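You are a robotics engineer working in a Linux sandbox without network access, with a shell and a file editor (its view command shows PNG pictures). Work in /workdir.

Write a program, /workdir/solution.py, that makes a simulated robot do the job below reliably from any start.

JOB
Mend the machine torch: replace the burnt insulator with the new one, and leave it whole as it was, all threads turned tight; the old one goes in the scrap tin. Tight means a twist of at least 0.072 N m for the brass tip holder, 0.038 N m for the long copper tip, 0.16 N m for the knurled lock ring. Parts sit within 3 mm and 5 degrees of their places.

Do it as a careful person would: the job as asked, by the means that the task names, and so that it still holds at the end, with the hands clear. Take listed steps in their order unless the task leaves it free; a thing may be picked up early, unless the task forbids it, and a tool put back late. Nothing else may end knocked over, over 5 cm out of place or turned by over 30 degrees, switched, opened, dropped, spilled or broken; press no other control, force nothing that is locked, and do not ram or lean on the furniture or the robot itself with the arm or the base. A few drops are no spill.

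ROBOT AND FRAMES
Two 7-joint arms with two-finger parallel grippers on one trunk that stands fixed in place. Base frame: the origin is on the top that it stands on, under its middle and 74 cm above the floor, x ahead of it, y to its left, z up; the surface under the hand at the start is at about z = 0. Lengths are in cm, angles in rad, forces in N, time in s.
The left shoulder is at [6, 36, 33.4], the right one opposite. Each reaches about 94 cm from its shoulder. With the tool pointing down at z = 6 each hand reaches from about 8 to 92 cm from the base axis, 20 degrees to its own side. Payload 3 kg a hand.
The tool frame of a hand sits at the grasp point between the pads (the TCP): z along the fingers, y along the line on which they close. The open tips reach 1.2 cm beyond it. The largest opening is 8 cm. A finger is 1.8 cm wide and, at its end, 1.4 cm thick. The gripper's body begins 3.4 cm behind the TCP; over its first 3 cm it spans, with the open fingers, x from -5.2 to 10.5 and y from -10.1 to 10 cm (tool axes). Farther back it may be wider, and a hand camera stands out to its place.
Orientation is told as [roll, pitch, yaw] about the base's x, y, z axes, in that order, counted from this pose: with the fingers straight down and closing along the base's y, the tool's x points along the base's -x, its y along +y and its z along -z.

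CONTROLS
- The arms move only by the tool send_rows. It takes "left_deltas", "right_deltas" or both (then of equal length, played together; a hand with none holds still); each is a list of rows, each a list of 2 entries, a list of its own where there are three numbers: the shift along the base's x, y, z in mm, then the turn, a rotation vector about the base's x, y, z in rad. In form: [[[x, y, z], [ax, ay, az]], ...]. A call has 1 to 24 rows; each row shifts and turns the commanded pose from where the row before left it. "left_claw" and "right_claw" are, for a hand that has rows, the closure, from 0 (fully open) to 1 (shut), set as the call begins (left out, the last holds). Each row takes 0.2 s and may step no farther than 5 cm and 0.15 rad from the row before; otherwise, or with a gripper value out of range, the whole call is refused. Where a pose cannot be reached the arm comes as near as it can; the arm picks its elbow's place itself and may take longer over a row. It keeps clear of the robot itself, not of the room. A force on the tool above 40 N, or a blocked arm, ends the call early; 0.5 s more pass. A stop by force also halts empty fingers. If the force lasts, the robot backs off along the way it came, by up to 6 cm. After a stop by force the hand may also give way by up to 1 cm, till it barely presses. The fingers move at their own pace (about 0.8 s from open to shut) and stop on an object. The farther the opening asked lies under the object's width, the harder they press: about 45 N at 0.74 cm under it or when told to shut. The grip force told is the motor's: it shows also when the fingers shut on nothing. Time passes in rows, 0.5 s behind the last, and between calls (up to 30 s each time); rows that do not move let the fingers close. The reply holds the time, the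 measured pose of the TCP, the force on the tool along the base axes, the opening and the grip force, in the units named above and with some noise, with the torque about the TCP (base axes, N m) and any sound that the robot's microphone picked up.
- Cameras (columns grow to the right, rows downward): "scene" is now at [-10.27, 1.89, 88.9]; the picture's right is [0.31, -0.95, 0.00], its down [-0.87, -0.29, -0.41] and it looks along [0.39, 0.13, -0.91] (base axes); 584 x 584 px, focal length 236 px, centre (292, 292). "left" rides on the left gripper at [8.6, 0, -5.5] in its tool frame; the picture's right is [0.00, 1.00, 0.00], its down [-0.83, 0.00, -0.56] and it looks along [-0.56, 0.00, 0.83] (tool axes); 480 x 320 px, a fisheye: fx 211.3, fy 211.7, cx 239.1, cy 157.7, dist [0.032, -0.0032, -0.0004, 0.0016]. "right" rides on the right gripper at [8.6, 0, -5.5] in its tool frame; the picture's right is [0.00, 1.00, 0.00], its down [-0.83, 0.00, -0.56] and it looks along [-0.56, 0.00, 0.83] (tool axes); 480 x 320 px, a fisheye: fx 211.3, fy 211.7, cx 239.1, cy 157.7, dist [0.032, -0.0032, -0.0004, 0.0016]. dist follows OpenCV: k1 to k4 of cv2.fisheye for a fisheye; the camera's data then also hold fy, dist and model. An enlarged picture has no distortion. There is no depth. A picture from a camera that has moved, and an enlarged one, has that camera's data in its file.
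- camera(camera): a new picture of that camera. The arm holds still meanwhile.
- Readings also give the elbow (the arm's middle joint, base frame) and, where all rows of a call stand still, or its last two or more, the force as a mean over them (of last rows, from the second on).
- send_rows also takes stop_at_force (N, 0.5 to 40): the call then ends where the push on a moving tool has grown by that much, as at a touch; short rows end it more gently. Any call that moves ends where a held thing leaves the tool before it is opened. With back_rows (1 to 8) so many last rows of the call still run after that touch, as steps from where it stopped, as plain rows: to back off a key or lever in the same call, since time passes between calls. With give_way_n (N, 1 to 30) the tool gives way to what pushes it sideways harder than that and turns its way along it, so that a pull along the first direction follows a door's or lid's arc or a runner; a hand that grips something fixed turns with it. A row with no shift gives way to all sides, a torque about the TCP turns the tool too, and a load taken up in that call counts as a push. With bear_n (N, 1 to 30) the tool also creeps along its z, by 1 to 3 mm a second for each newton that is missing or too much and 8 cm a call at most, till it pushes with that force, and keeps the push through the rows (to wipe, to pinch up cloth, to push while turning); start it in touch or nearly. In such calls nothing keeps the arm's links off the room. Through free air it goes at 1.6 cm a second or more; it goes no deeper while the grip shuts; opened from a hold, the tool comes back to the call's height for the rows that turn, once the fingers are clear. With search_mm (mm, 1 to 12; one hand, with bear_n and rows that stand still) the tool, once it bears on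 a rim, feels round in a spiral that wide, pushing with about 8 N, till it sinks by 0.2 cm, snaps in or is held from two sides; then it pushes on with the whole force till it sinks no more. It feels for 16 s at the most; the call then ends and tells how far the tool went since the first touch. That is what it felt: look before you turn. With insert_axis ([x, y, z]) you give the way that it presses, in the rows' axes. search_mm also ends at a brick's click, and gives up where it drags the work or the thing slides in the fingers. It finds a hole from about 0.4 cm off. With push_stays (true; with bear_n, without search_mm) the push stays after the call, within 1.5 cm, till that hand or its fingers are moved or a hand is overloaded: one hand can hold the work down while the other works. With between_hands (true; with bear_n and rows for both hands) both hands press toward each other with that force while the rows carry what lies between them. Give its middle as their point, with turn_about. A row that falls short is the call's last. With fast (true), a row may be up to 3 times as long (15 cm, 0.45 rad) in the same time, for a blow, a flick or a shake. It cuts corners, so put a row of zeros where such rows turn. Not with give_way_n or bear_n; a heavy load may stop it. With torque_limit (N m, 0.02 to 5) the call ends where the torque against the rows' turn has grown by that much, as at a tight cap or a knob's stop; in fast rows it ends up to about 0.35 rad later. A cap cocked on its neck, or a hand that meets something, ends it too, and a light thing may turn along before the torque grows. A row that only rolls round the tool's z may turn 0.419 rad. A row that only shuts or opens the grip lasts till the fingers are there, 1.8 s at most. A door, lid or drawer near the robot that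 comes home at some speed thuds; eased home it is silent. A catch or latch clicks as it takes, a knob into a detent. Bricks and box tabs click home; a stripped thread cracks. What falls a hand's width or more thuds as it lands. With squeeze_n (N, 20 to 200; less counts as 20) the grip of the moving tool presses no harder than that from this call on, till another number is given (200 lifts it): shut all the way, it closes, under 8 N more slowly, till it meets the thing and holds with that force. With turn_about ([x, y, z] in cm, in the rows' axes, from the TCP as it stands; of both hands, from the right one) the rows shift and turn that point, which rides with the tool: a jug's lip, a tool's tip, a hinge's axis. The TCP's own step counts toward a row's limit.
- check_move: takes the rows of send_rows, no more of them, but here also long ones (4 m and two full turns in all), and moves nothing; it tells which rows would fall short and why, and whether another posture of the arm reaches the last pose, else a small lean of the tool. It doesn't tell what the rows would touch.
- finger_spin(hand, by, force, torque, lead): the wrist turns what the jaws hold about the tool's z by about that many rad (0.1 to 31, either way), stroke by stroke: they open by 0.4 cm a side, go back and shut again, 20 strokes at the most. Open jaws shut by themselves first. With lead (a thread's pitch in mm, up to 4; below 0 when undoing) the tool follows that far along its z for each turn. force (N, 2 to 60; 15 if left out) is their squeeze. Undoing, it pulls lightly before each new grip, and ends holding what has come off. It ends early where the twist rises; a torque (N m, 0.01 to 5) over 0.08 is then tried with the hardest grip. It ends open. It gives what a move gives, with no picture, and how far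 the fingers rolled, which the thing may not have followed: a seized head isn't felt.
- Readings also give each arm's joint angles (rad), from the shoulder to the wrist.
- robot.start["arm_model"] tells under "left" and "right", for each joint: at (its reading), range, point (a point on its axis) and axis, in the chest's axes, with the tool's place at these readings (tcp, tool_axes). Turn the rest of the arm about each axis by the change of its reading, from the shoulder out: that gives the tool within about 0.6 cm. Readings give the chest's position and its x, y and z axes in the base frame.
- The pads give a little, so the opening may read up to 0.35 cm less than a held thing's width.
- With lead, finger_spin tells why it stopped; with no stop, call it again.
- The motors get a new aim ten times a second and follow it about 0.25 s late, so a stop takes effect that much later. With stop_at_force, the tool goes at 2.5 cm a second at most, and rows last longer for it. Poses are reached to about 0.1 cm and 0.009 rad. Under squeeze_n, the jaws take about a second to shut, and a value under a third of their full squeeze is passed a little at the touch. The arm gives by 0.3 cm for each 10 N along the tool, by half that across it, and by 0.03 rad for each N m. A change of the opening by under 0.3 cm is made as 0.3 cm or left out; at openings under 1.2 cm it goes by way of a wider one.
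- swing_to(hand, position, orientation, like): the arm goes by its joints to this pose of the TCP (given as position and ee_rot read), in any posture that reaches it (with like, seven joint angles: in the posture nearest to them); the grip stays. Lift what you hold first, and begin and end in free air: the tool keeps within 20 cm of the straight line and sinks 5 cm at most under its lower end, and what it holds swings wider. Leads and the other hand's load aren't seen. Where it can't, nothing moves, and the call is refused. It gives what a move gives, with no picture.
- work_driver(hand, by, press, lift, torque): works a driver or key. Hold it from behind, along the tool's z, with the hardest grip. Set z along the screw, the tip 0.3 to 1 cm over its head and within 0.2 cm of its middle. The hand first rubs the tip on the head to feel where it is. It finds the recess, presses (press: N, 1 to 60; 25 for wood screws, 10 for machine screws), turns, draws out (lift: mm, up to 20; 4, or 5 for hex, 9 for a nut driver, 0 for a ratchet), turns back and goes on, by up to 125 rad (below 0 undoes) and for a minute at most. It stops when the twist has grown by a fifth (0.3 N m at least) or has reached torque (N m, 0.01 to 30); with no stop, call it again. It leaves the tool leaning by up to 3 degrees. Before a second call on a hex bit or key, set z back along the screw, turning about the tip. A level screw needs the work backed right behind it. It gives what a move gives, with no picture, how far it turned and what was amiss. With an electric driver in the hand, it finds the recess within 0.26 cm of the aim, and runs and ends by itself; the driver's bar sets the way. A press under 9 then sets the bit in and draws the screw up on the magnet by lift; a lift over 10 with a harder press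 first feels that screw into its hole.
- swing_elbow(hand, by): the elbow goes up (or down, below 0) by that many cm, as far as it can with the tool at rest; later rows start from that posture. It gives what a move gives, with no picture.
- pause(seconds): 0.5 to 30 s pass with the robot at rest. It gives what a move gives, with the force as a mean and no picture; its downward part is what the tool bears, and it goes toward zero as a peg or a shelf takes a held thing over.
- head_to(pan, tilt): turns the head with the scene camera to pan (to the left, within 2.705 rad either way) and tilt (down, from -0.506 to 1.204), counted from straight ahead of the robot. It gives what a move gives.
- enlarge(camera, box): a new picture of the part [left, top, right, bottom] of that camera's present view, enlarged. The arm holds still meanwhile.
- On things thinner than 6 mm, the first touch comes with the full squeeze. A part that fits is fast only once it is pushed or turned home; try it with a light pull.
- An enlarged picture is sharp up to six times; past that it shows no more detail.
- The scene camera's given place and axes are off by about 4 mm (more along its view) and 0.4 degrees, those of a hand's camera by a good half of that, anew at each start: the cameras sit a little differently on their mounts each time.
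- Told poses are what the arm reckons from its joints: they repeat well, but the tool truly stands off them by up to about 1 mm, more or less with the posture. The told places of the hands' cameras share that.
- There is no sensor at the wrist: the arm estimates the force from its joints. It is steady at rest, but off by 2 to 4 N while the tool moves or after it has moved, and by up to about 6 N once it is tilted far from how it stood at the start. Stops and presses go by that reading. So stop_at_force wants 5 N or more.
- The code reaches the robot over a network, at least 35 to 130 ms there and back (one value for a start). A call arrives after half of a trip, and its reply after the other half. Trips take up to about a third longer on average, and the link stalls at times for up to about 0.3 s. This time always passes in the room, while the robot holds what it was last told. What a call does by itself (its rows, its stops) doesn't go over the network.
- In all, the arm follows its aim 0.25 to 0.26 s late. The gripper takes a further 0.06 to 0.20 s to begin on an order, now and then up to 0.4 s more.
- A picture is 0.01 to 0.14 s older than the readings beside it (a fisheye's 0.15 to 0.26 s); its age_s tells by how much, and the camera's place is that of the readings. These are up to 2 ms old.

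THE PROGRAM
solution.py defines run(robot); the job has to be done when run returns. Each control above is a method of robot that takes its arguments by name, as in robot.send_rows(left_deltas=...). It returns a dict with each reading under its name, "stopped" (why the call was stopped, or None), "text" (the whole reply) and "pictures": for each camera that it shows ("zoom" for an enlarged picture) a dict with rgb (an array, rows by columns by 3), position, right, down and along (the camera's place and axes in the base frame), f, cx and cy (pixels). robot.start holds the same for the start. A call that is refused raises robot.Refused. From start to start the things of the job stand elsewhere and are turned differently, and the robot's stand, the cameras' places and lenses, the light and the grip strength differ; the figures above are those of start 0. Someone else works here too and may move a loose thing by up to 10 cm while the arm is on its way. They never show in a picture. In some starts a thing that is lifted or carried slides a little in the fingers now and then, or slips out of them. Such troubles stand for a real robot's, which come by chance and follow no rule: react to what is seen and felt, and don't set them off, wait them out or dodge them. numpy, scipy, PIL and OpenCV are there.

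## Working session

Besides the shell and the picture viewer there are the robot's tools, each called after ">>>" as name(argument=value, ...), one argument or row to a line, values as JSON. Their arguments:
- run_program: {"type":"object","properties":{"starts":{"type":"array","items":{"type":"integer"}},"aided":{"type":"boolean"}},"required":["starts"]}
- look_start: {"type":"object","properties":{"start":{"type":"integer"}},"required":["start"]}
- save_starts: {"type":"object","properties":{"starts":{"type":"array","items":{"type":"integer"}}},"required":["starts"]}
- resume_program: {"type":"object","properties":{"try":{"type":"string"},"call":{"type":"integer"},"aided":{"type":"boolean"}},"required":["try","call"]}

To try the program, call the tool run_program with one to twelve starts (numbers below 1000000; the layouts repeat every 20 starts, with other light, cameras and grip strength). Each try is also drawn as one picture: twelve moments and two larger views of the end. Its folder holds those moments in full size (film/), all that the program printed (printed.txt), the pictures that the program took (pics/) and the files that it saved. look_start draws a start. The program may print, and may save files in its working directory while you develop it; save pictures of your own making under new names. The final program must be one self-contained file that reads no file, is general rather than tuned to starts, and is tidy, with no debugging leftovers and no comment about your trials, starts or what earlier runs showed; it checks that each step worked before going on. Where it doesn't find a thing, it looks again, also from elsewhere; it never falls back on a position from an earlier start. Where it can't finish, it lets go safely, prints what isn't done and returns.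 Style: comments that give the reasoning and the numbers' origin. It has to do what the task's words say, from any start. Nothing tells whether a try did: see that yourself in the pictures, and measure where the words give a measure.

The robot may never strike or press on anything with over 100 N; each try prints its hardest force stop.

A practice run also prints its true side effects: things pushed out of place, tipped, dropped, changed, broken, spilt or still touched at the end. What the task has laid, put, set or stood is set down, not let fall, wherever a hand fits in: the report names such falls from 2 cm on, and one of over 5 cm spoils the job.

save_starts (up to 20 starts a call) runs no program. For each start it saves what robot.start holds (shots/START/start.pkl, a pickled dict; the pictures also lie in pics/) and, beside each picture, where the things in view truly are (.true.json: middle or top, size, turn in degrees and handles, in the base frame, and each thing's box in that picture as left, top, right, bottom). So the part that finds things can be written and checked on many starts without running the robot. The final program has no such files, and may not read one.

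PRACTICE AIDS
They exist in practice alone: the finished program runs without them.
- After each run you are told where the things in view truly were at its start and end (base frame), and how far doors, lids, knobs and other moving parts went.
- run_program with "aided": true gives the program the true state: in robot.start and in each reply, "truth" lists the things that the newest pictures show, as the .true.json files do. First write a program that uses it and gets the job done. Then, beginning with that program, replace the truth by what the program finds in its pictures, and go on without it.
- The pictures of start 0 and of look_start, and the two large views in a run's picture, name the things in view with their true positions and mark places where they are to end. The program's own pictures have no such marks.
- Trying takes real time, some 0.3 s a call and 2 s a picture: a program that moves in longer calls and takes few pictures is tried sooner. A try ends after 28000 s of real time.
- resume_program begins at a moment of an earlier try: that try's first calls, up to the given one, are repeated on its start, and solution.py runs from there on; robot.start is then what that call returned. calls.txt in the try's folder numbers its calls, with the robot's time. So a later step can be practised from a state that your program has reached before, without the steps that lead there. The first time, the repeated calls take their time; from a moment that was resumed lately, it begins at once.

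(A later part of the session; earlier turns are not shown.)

```bash
cd /workdir; ls -R runs/002_start0; head -30 runs/002_start0/printed.txt | cut -c1-600; cat runs/002_start0/calls.txt
```

```text
runs/002_start0:
calls.txt
film
film.png
pics
printed.txt
solution.py

runs/002_start0/film:
00_0s.png
01_0s.png
02_0s.png
03_5s.png
04_5s.png
05_5s.png
06_5s.png
07_5s.png
08_5s.png
09_5s.png
10_5s.png
11_5s.png

runs/002_start0/pics:
000_left.json
000_left.png
000_right.json
000_right.png
000_scene.json
000_scene.png
003_right.json
003_right.png
004_zoom.json
004_zoom.png
005_zoom.json
005_zoom.png
006_zoom.json
006_zoom.png
007_zoom.json
007_zoom.png
008_zoom.json
008_zoom.png
009_zoom.json
009_zoom.png
012_right.json
012_right.png
013_zoom.json
013_zoom.png
/workdir/runs/002_start0 ['Refused', 'start']
[{'name': 'long copper nozzle', 'centre': [32.0, -2.0, 9.8], 'size': [3.1, 2.9, 8.8], 'yaw': -90.0, 'tilt': 0, 'foot_top_z': [5.4, 14.2]}, {'name': 'knurled lock ring', 'centre': [32.0, -2.0, 5.4], 'size': [3.9, 3.7, 1.7], 'yaw': -90.0, 'tilt': 0, 'foot_top_z': [4.5, 6.2]}, {'name': 'scrap tin', 'top': [37.6, 26.0, 0.4], 'size': [10.8, 8.8], 'yaw': -59.0}, {'name': 'torch leaflet', 'centre': [52.7, -10.3, 13.3], 'size': [42.0, 19.3, 26.5], 'yaw': -73.0, 'tilt': 0, 'foot_top_z': [0.0, 26.5]}, {'name': 'mug', 'centre': [66.0, 46.0, 4.8], 'size': [11.6, 7.8, 9.5], 'yaw': 50.0, 'tilt': 0, 'foot_to
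time_s: 2.3
left_position: [62.38, 28.45, 32.49]
left_ee_rot: [0.0, 0.0, 0.0]
left_contact_force: [-0.6, -0.5, -0.8]
left_torque: [0.04, -0.04, 0.0]
left_width: 8.01
left_finger_force: 0.0
left_joint angles: [0.08, 0.07, 0.054, 2.0, -0.003, 1.072, 0.136]
left_elbow: [16.39, 34.71, 64.4]
right_position: [39.93, -10.08, 33.99]
right_ee_rot: [-0.002, 0.0, 0.002]
right_contact_force: [1.5, -0.9, 0.0]
right_torque: [0.14, 0.11, 0.19]
right_width: 8.01
right_finger_force: 0.0
right_joint angles: [0.316, -0.389, 0.312, 2.438, 0.131, 1.08, 0.545]
right_elbow: [0.7, -35.09, 65.61]
right joints allow a turn about the tool's z of: [2.094, -5.061]
chest position: [-0.02, -0.01, 33.4]
chest axes: [[1.0, 0.0, 0.0], [0.0, 1.0, 0.0], [0.0, 0.0, 1.0]]
head pan, tilt: [0.319, 1.148] []
time_s: 3.3
left_position: [62.38, 28.45, 32.5]
left_ee_rot: [0.0, 0.0, 0.0]
left_contact_force: [-0.6, -0.5, -0.8]
left_torque: [0.05, -0.05, 0.0]
left_width: 8.01
left_finger_force: 0.0
1 2.3 s send_rows
2 3.3 s send_rows
3 3.3 s camera
4 3.4 s enlarge
5 3.4 s enlarge
6 3.5 s enlarge
7 3.5 s enlarge
8 3.6 s enlarge
9 3.7 s enlarge
10 5.2 s send_rows
11 5.3 s camera
12 5.3 s enlarge
```

```bash
cd /workdir; mkdir -p dev; cat > dev/mont.py <<'EOF'
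import sys
from PIL import Image, ImageDraw
# usage: mont.py out cols scale files...
out,cols,sc=sys.argv[1],int(sys.argv[2]),float(sys.argv[3]); fs=sys.argv[4:]
ims=[Image.open(f).convert('RGB') for f in fs]
ims=[i.resize((int(i.width*sc),int(i.height*sc)),Image.LANCZOS) for i in ims]
w=max(i.width for i in ims);h=max(i.height for i in ims)
rows=(len(ims)+cols-1)//cols
W=Image.new('RGB',(w*cols,h*rows))
for k,(i,f) in enumerate(zip(ims,fs)):
    ImageDraw.Draw(i).text((3,3),f.split('/')[-1],fill=(255,255,0))
    W.paste(i,((k%cols)*w,(k//cols)*h))
W.save(out)
EOF
cd runs/002_start0/pics; python3 ../../../dev/mont.py /tmp/m.png 3 1.3 004_zoom.png 005_zoom.png 006_zoom.png 012_right.png 007_zoom.png 008_zoom.png 013_zoom.png 009_zoom.png 003_right.png
```

```text
(no output)
```

View /tmp/m.png

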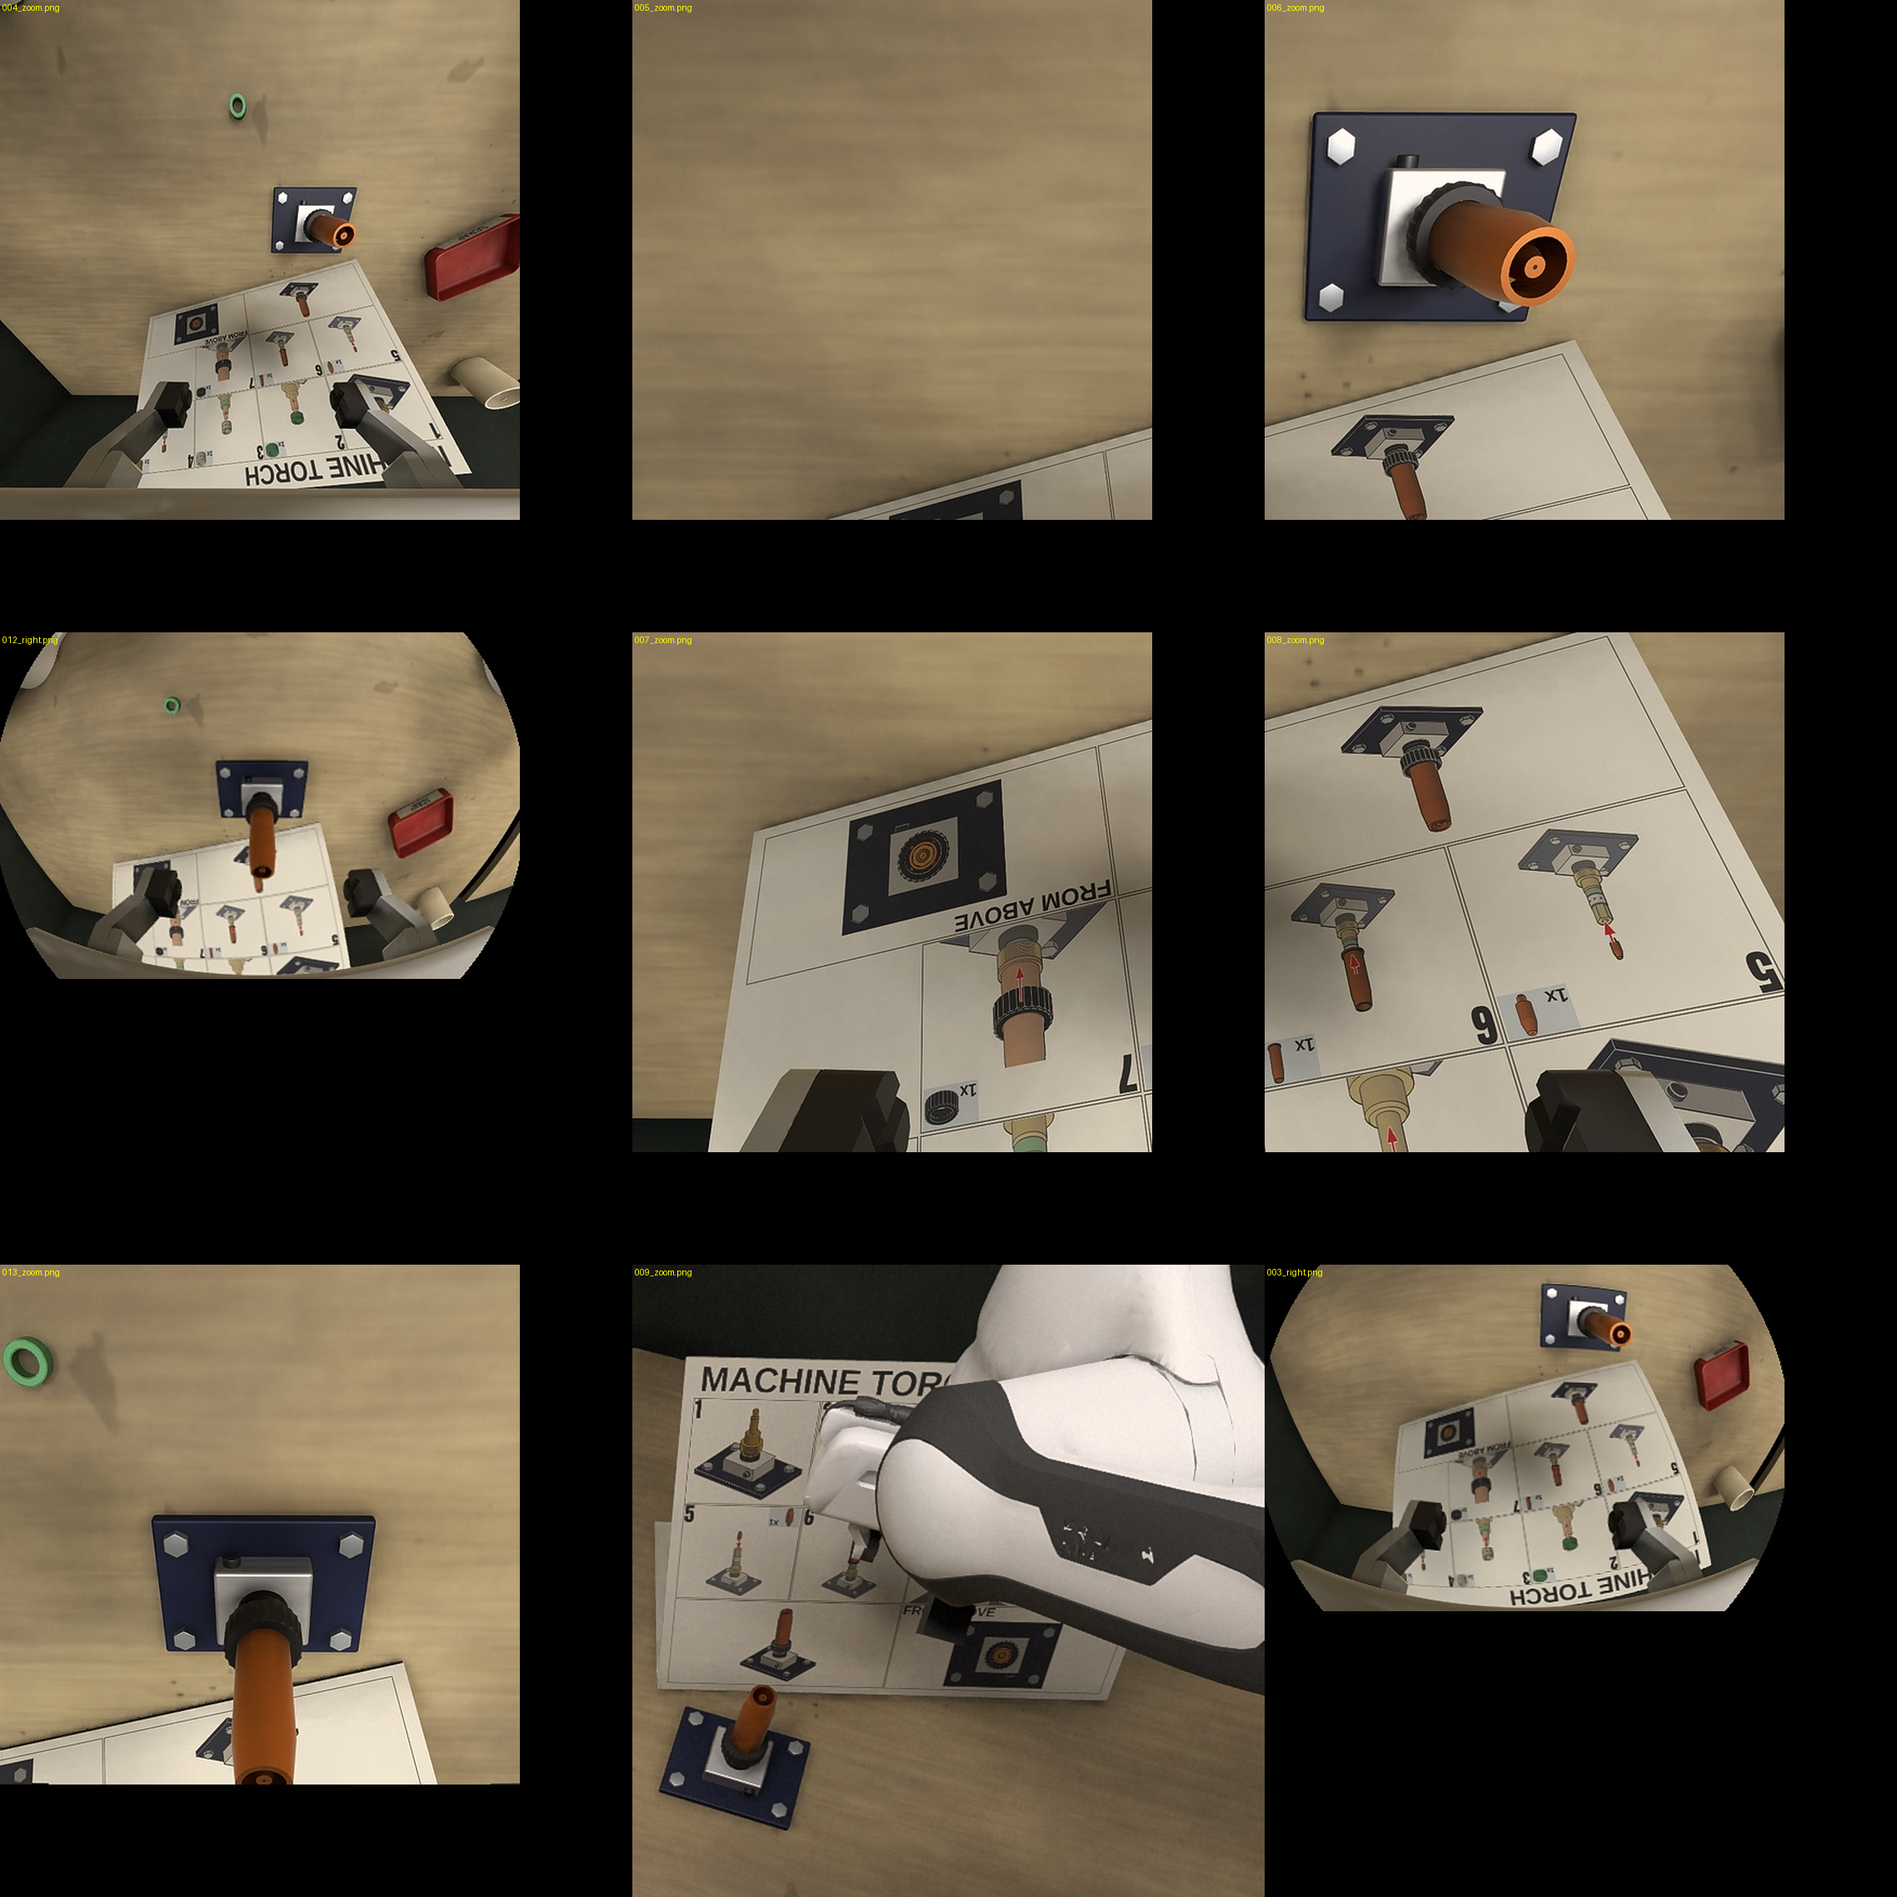

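```bash
cd /workdir; cat > solution.py <<'EOF'
import numpy as np, os, json
def run(robot):
    s = robot.start
    for y in (95,145):
        for x in (175,232,290,345):
            r = robot.enlarge(camera='scene', box=[x,y,x+72,y+62])
EOF
```

```text
(no output)
```

>>> run_program(
  starts=[7],
  aided=true,
)

```text
start 7: the program ran to its end; ended at 1 s after 8 calls; force stops 0; side effects: none; picture: runs/003_start7/film.png
truly, at the start (base frame, cm): new insulator middle [18.2, -18.4, 0.5], turned -144.0 degrees; long copper nozzle middle [32.0, -2.0, 9.8], turned -90.0 degrees; long copper tip middle [32.0, -2.0, 12.5], turned -90.0 degrees; knurled lock ring middle [32.0, -2.0, 5.4], turned -90.0 degrees; scrap tin top [32.6, 27.9, 0.4], turned -87.0 degrees; torch leaflet middle [55.9, -0.6, 13.3], turned -91.0 degrees; mug middle [66.0, 46.0, 4.8], turned 50.0 degrees; scrap tin middle [32.6, 27.9, 1.5], turned -87.0 degrees
truly, at the end (base frame, cm): new insulator middle [18.2, -18.4, 0.5], turned -144.0 degrees; long copper nozzle middle [32.0, -2.0, 9.8], turned -90.0 degrees; long copper tip middle [32.0, -2.0, 12.5], turned -90.0 degrees; knurled lock ring middle [32.0, -2.0, 5.4], turned -90.0 degrees; scrap tin top [32.6, 27.9, 0.4], turned -87.0 degrees; torch leaflet middle [55.9, -0.6, 13.3], turned -91.0 degrees; mug middle [66.0, 46.0, 4.8], turned 50.0 degrees; scrap tin middle [32.6, 27.9, 1.5], turned -87.0 degrees
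```

```bash
cd /workdir/runs/003_start7/pics; python3 ../../../dev/mont.py /tmp/m.png 4 1 *zoom.png
```

```text
(no output)
```

View /tmp/m.png

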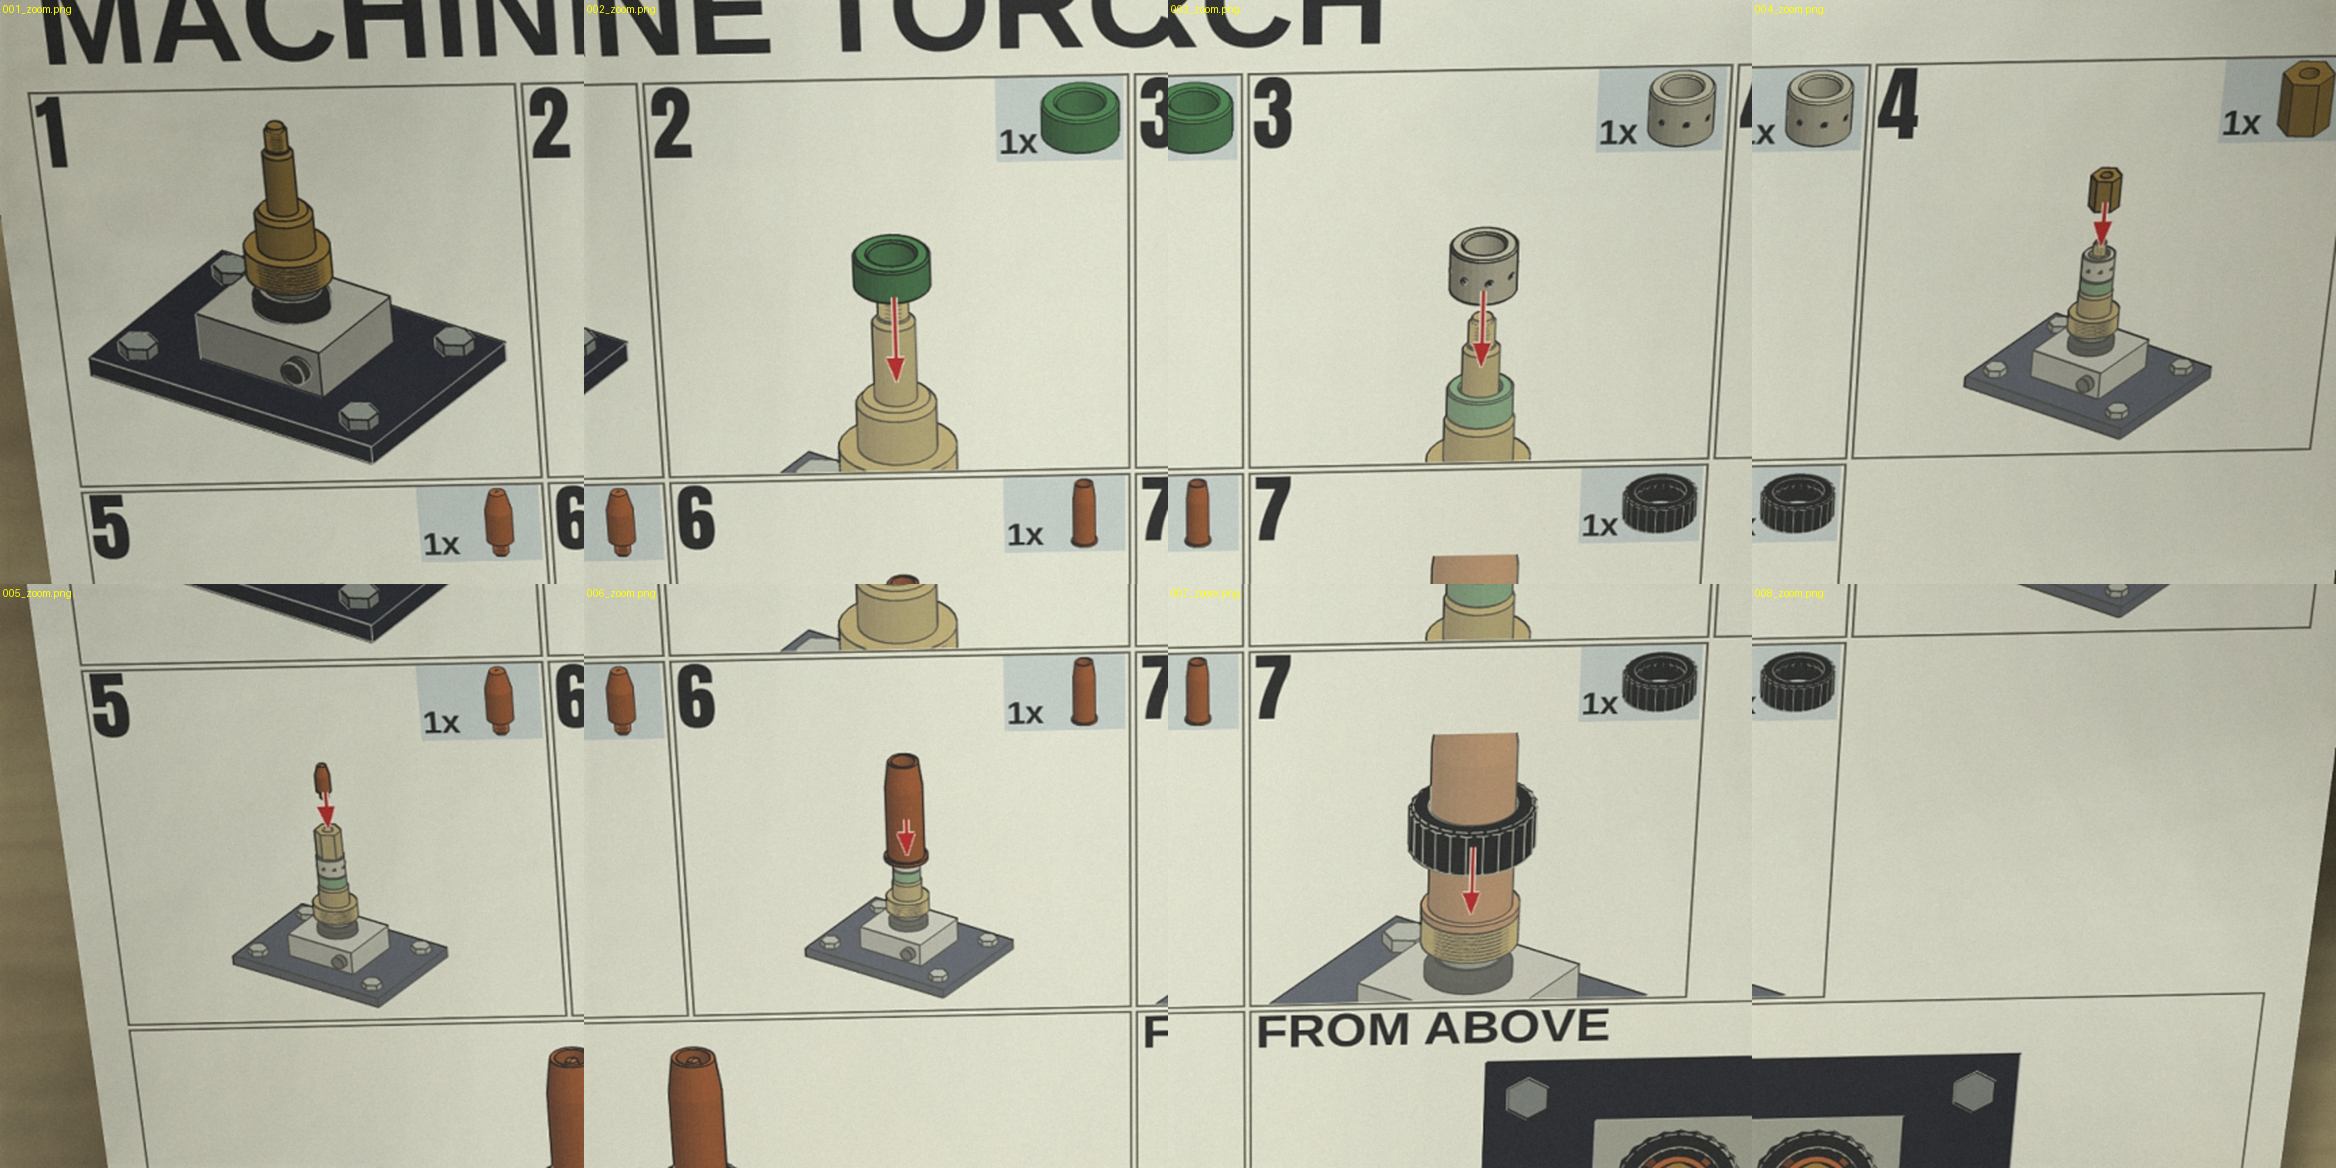

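```bash
cd /workdir; cat > dev/lib.py <<'EOF'
import numpy as np, pickle
from scipy.spatial.transform import Rotation as Rot
R0=np.diag([-1.,1,-1])
def Rz(a): return Rot.from_rotvec([0,0,a]).as_matrix()
def Ry(a): return Rot.from_rotvec([0,a,0]).as_matrix()
def Rx(a): return Rot.from_rotvec([a,0,0]).as_matrix()
def ori(yaw=0,pitch=0): return Rz(yaw)@Ry(pitch)@R0
class Arm:
    def __init__(s,robot,h):
        s.robot=robot; s.h=h; s.take(robot.start); s.cp=s.p.copy(); s.cR=s.R.copy()
    def take(s,r):
        h=s.h; s.r=r
        if h+'_position' in r:
            s.p=np.array(r[h+'_position']); s.R=Rot.from_euler('xyz',r[h+'_ee_rot']).as_matrix()@R0
            s.F=np.array(r[h+'_contact_force']); s.T=np.array(r[h+'_torque']); s.w=r[h+'_width']; s.q=r[h+'_joint angles']
        return r
    def log(s,tag=''):
        r=s.r;h=s.h
        extra=[l for l in r['text'].split('\n') if not l.startswith(('left_','right_','chest','head','time_s','left joints','right joints'))]
        print(f"{tag:10s} t={r['time_s']} p={r[h+'_position']} e={r[h+'_ee_rot']} F={r[h+'_contact_force']} T={r[h+'_torque']} w={s.w} g={r[h+'_finger_force']}", r['stopped'] or '', extra or '')
    def rows(s,rows,claw=None,**kw):
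        kw[s.h+'_deltas']=[[[float(x) for x in a],[float(x) for x in b]] for a,b in rows]
        if claw is not None: kw[s.h+'_claw']=float(claw)
        r=s.take(s.robot.send_rows(**kw))
        for a,b in rows:
            s.cp=s.cp+np.array(a)/10; s.cR=Rot.from_rotvec(b).as_matrix()@s.cR
        if r['stopped'] or any(k in kw for k in('bear_n','give_way_n','turn_about')): s.sync()
        return r
    def sync(s): s.cp=s.p.copy(); s.cR=s.R.copy()
    def go(s,p=None,R=None,claw=None,step=4.,turn=.14,hold=0,**kw):
        p=s.cp if p is None else np.array(p,float); R=s.cR if R is None else R
        d=p-s.cp; v=Rot.from_matrix(R@s.cR.T).as_rotvec()
        n=max(1,int(np.ceil(max(np.linalg.norm(d)/step,np.linalg.norm(v)/turn))))
        rows=[[d*10/n,v/n]]*n+[[np.zeros(3),np.zeros(3)]]*hold
        while rows:
            r=s.rows(rows[:24],claw,**kw); rows=rows[24:]
            if r['stopped']: break
        return r
    def grip(s,width,**kw):
        return s.rows([[np.zeros(3),np.zeros(3)]],1-width/8,**kw)
    def call(s,name,**kw):
        r=s.take(getattr(s.robot,name)(hand=s.h,**kw)); s.sync(); return r
    def pause(s,t=.5): return s.take(s.robot.pause(seconds=t))
def project(c,P):
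    d=np.asarray(P,float)-np.array(c['position']); x=d@np.array(c['right']);y=d@np.array(c['down']);z=d@np.array(c['along'])
    if c.get('model')=='fisheye':
        r=np.hypot(x,y); th=np.arctan2(r,z); k=c['dist']; td=th*(1+k[0]*th**2+k[1]*th**4+k[2]*th**6+k[3]*th**8)
        return np.stack([c['cx']+c['f']*td*x/np.maximum(r,1e-9),c['cy']+c['fy']*td*y/np.maximum(r,1e-9)],-1)
    return np.stack([c['cx']+c['f']*x/z,c['cy']+c.get('fy',c['f'])*y/z],-1)
def zoom(robot,cam,P,half):
    c=robot.camera(camera=cam)['pictures'][cam]; u,v=project(c,P)
    return robot.enlarge(camera=cam,box=[int(u-half),int(v-half),int(u+half),int(v+half)])
def truth(r,names=None):
    for t in r.get('truth',[]):
        if 'centre' in t and t['name'] not in('mug','torch leaflet','scrap tin'): print('     ',t['name'],t['centre'],t['size'],t['yaw'],t['tilt'],t['foot_top_z'])
EOF
cat > solution.py <<'EOF'
import sys; sys.path.insert(0,'/workdir/dev')
from lib import *
def run(robot):
    L=Arm(robot,'left'); R=Arm(robot,'right')
    c=robot.start['pictures']['scene']
    P=np.array([33,22,18.])
    d=c['position']-P; yaw=np.arctan2(d[1],d[0])-np.pi/2
    L.go([33,22,35]); L.log()
    el=np.arctan2(d[2]-4,np.hypot(d[0],d[1]))
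    L.go(P,Rz(yaw)@Rx(el)@R0,hold=3); L.log()
    print(L.cp)
    r=zoom(robot,'scene',P+[-2,0,8],150); pickle.dump((r['pictures'],L.p,L.R),open('side.pkl','wb'))
    r=zoom(robot,'scene',P+[-0,0,2],60); pickle.dump((r['pictures'],L.p,L.R),open('side2.pkl','wb'))
    L.grip(3.8); L.log()
    L.go(P,Rz(yaw-np.pi/2)@Ry(-el)@R0,hold=3); L.log()
    r=zoom(robot,'scene',P+[0,0,8],150); pickle.dump((r['pictures'],L.p,L.R),open('front.pkl','wb'))
    r=zoom(robot,'scene',P+[0,0,2],60); pickle.dump((r['pictures'],L.p,L.R),open('front2.pkl','wb'))
    r=zoom(robot,'scene',[32,-2,7],80); pickle.dump((r['pictures'],L.p,L.R),open('torch.pkl','wb'))
    # is the commanded pose kept between calls?
    for k in range(4):
        L.rows([[[0,0,0],[0,0,0]]]); L.log('still')
    for k in range(6):
        L.rows([[[0.3,0,0],[0,0,0]]]); L.log('+.3mm')
    for k in range(6):
        L.rows([[[-0.3,0,0],[0,0,0]]]); L.log('-.3mm')
EOF
```

```text
(no output)
```

>>> run_program(
  starts=[10],
  aided=true,
)

```text
start 10: the program ran to its end; ended at 22 s after 30 calls; force stops 0; side effects: none; picture: runs/004_start10/film.png
truly, at the start (base frame, cm): new insulator middle [19.6, -2.7, 0.5], turned -177.0 degrees; long copper nozzle middle [32.0, -2.0, 9.8], turned -90.0 degrees; long copper tip middle [32.0, -2.0, 12.5], turned -90.0 degrees; knurled lock ring middle [32.0, -2.0, 5.4], turned -90.0 degrees; scrap tin top [21.5, 15.8, 0.4], turned -111.0 degrees; torch leaflet middle [57.9, -0.1, 13.3], turned -94.0 degrees; mug middle [66.0, 46.0, 4.8], turned 50.0 degrees
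truly, at the end (base frame, cm): new insulator middle [19.6, -2.7, 0.5], turned -177.0 degrees; long copper nozzle middle [32.0, -2.0, 9.8], turned -90.0 degrees; long copper tip middle [32.0, -2.0, 12.5], turned -90.0 degrees; knurled lock ring middle [32.0, -2.0, 5.4], turned -90.0 degrees; scrap tin top [21.5, 15.8, 0.4], turned -111.0 degrees; scrap tin middle [21.5, 15.8, 1.5], turned -111.0 degrees; torch leaflet middle [57.9, -0.1, 13.3], turned -94.0 degrees; mug middle [66.0, 46.0, 4.8], turned 50.0 degrees
           t=1.6 p=[32.98, 22.01, 34.99] e=[0.002, -0.005, 0.0] F=[0.7, 0.1, 0.3] T=[-0.03, 0.18, -0.16] w=8.0 g=0.0  
           t=3.7 p=[32.98, 21.99, 17.93] e=[0.272, 0.0, 0.306] F=[-0.3, 0.4, 0.2] T=[-0.23, -0.1, 0.05] w=8.0 g=0.0  
[33. 22. 18.]
           t=5.2 p=[32.98, 21.99, 17.93] e=[0.272, 0.0, 0.306] F=[-0.4, 0.3, 0.2] T=[-0.2, -0.11, 0.07] w=3.82 g=0.0  
           t=8.9 p=[33.0, 22.03, 17.97] e=[0.002, -0.274, -1.265] F=[0.2, -0.1, -0.1] T=[-0.11, 0.07, -0.24] w=3.82 g=0.0  
still      t=10.1 p=[33.0, 22.04, 17.97] e=[0.002, -0.274, -1.265] F=[0.2, -0.1, 0.0] T=[-0.13, 0.06, -0.23] w=3.82 g=0.0  
still      t=10.8 p=[33.0, 22.04, 17.97] e=[0.002, -0.274, -1.265] F=[0.3, -0.1, 0.0] T=[-0.13, 0.08, -0.23] w=3.82 g=0.1  
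still      t=11.6 p=[33.0, 22.04, 17.97] e=[0.002, -0.274, -1.265] F=[0.3, 0.0, 0.1] T=[-0.12, 0.06, -0.24] w=3.82 g=0.1  
still      t=12.4 p=[33.0, 22.04, 17.97] e=[0.002, -0.274, -1.265] F=[0.4, -0.1, 0.0] T=[-0.12, 0.08, -0.24] w=3.82 g=0.0  
+.3mm      t=13.1 p=[33.0, 22.04, 17.97] e=[0.002, -0.274, -1.265] F=[0.2, 0.3, -0.1] T=[-0.17, 0.08, -0.22] w=3.82 g=0.0  
+.3mm      t=13.9 p=[33.0, 22.04, 17.97] e=[0.002, -0.274, -1.265] F=[0.4, 0.1, -0.1] T=[-0.13, 0.08, -0.25] w=3.82 g=0.1  
+.3mm      t=14.7 p=[33.1, 21.97, 17.99] e=[0.0, -0.274, -1.265] F=[0.1, -0.5, -0.3] T=[-0.13, 0.07, -0.22] w=3.82 g=0.1  
+.3mm      t=15.4 p=[33.09, 21.97, 17.98] e=[0.0, -0.274, -1.265] F=[0.4, -0.4, -0.2] T=[-0.17, 0.08, -0.22] w=3.82 g=0.0  
+.3mm      t=16.2 p=[33.09, 21.97, 17.98] e=[0.0, -0.274, -1.265] F=[0.3, -0.3, -0.2] T=[-0.15, 0.06, -0.25] w=3.82 g=0.1  
+.3mm      t=16.9 p=[33.17, 22.0, 17.96] e=[0.0, -0.274, -1.265] F=[-0.1, -0.5, 0.4] T=[-0.12, 0.01, -0.19] w=3.82 g=0.2  
-.3mm      t=17.7 p=[33.17, 22.0, 17.96] e=[0.0, -0.274, -1.265] F=[-0.1, -0.3, 0.5] T=[-0.15, 0.03, -0.19] w=3.82 g=0.0  
-.3mm      t=18.4 p=[33.1, 21.97, 17.97] e=[0.0, -0.274, -1.265] F=[0.3, -0.4, 0.5] T=[-0.14, 0.07, -0.2] w=3.82 g=0.1  
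-.3mm      t=19.2 p=[33.11, 21.98, 17.97] e=[0.0, -0.274, -1.265] F=[0.2, -0.4, 0.4] T=[-0.12, 0.06, -0.18] w=3.82 g=0.0  
-.3mm      t=20.0 p=[33.11, 21.98, 17.97] e=[0.0, -0.274, -1.265] F=[0.4, -0.4, 0.4] T=[-0.1, 0.08, -0.2] w=3.82 g=0.0  
-.3mm      t=20.7 p=[33.11, 21.98, 17.97] e=[0.0, -0.274, -1.265] F=[0.2, -0.3, 0.5] T=[-0.12, 0.04, -0.18] w=3.82 g=0.0  
-.3mm      t=21.5 p=[33.01, 21.95, 17.97] e=[0.0, -0.274, -1.265] F=[0.9, 0.3, 0.2] T=[-0.15, 0.13, -0.23] w=3.82 g=0.1
```

```bash
cd /workdir/runs/004_start10; cat > /tmp/g.py <<'EOF'
import sys; sys.path.insert(0,'/workdir/dev')
from lib import *
import cv2
ims=[]
for n,ax,rng,st in(('side',0,(-8,13,-20,3),2),('side2',0,(-4,5,-6,3),1),('front',1,(-12,13,-20,3),2),('front2',1,(-4,5,-6,3),1),('torch',None,None,1)):
    pics,p,R=pickle.load(open(n+'.pkl','rb')); c=pics['zoom']; im=cv2.resize(c['rgb'][...,::-1],None,fx=1.2,fy=1.2)
    im=(255*(im/255.)**.7).astype(np.uint8)
    if ax is not None:
        for a in range(rng[0],rng[1],st):
            for z in range(rng[2],rng[3],st):
                u,v=project(c,p+R[:,ax]*a+R[:,2]*z)*1.2
                cv2.circle(im,(int(u),int(v)),4 if a==0 and z==0 else 1,(0,255,255) if a and z else (0,0,255),-1)
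    else:
        for z in range(0,15):
            u,v=project(c,[32,-2,z])*1.2; cv2.circle(im,(int(u),int(v)),2,(0,255,255),-1)
    ims.append(im)
ims.append(ims[-1]*0)
cv2.imwrite('/tmp/m.png',np.vstack([np.hstack([ims[0],ims[1],ims[4]]),np.hstack([ims[2],ims[3],ims[5]])]))
EOF
python3 /tmp/g.py
```

```text
(no output)
```

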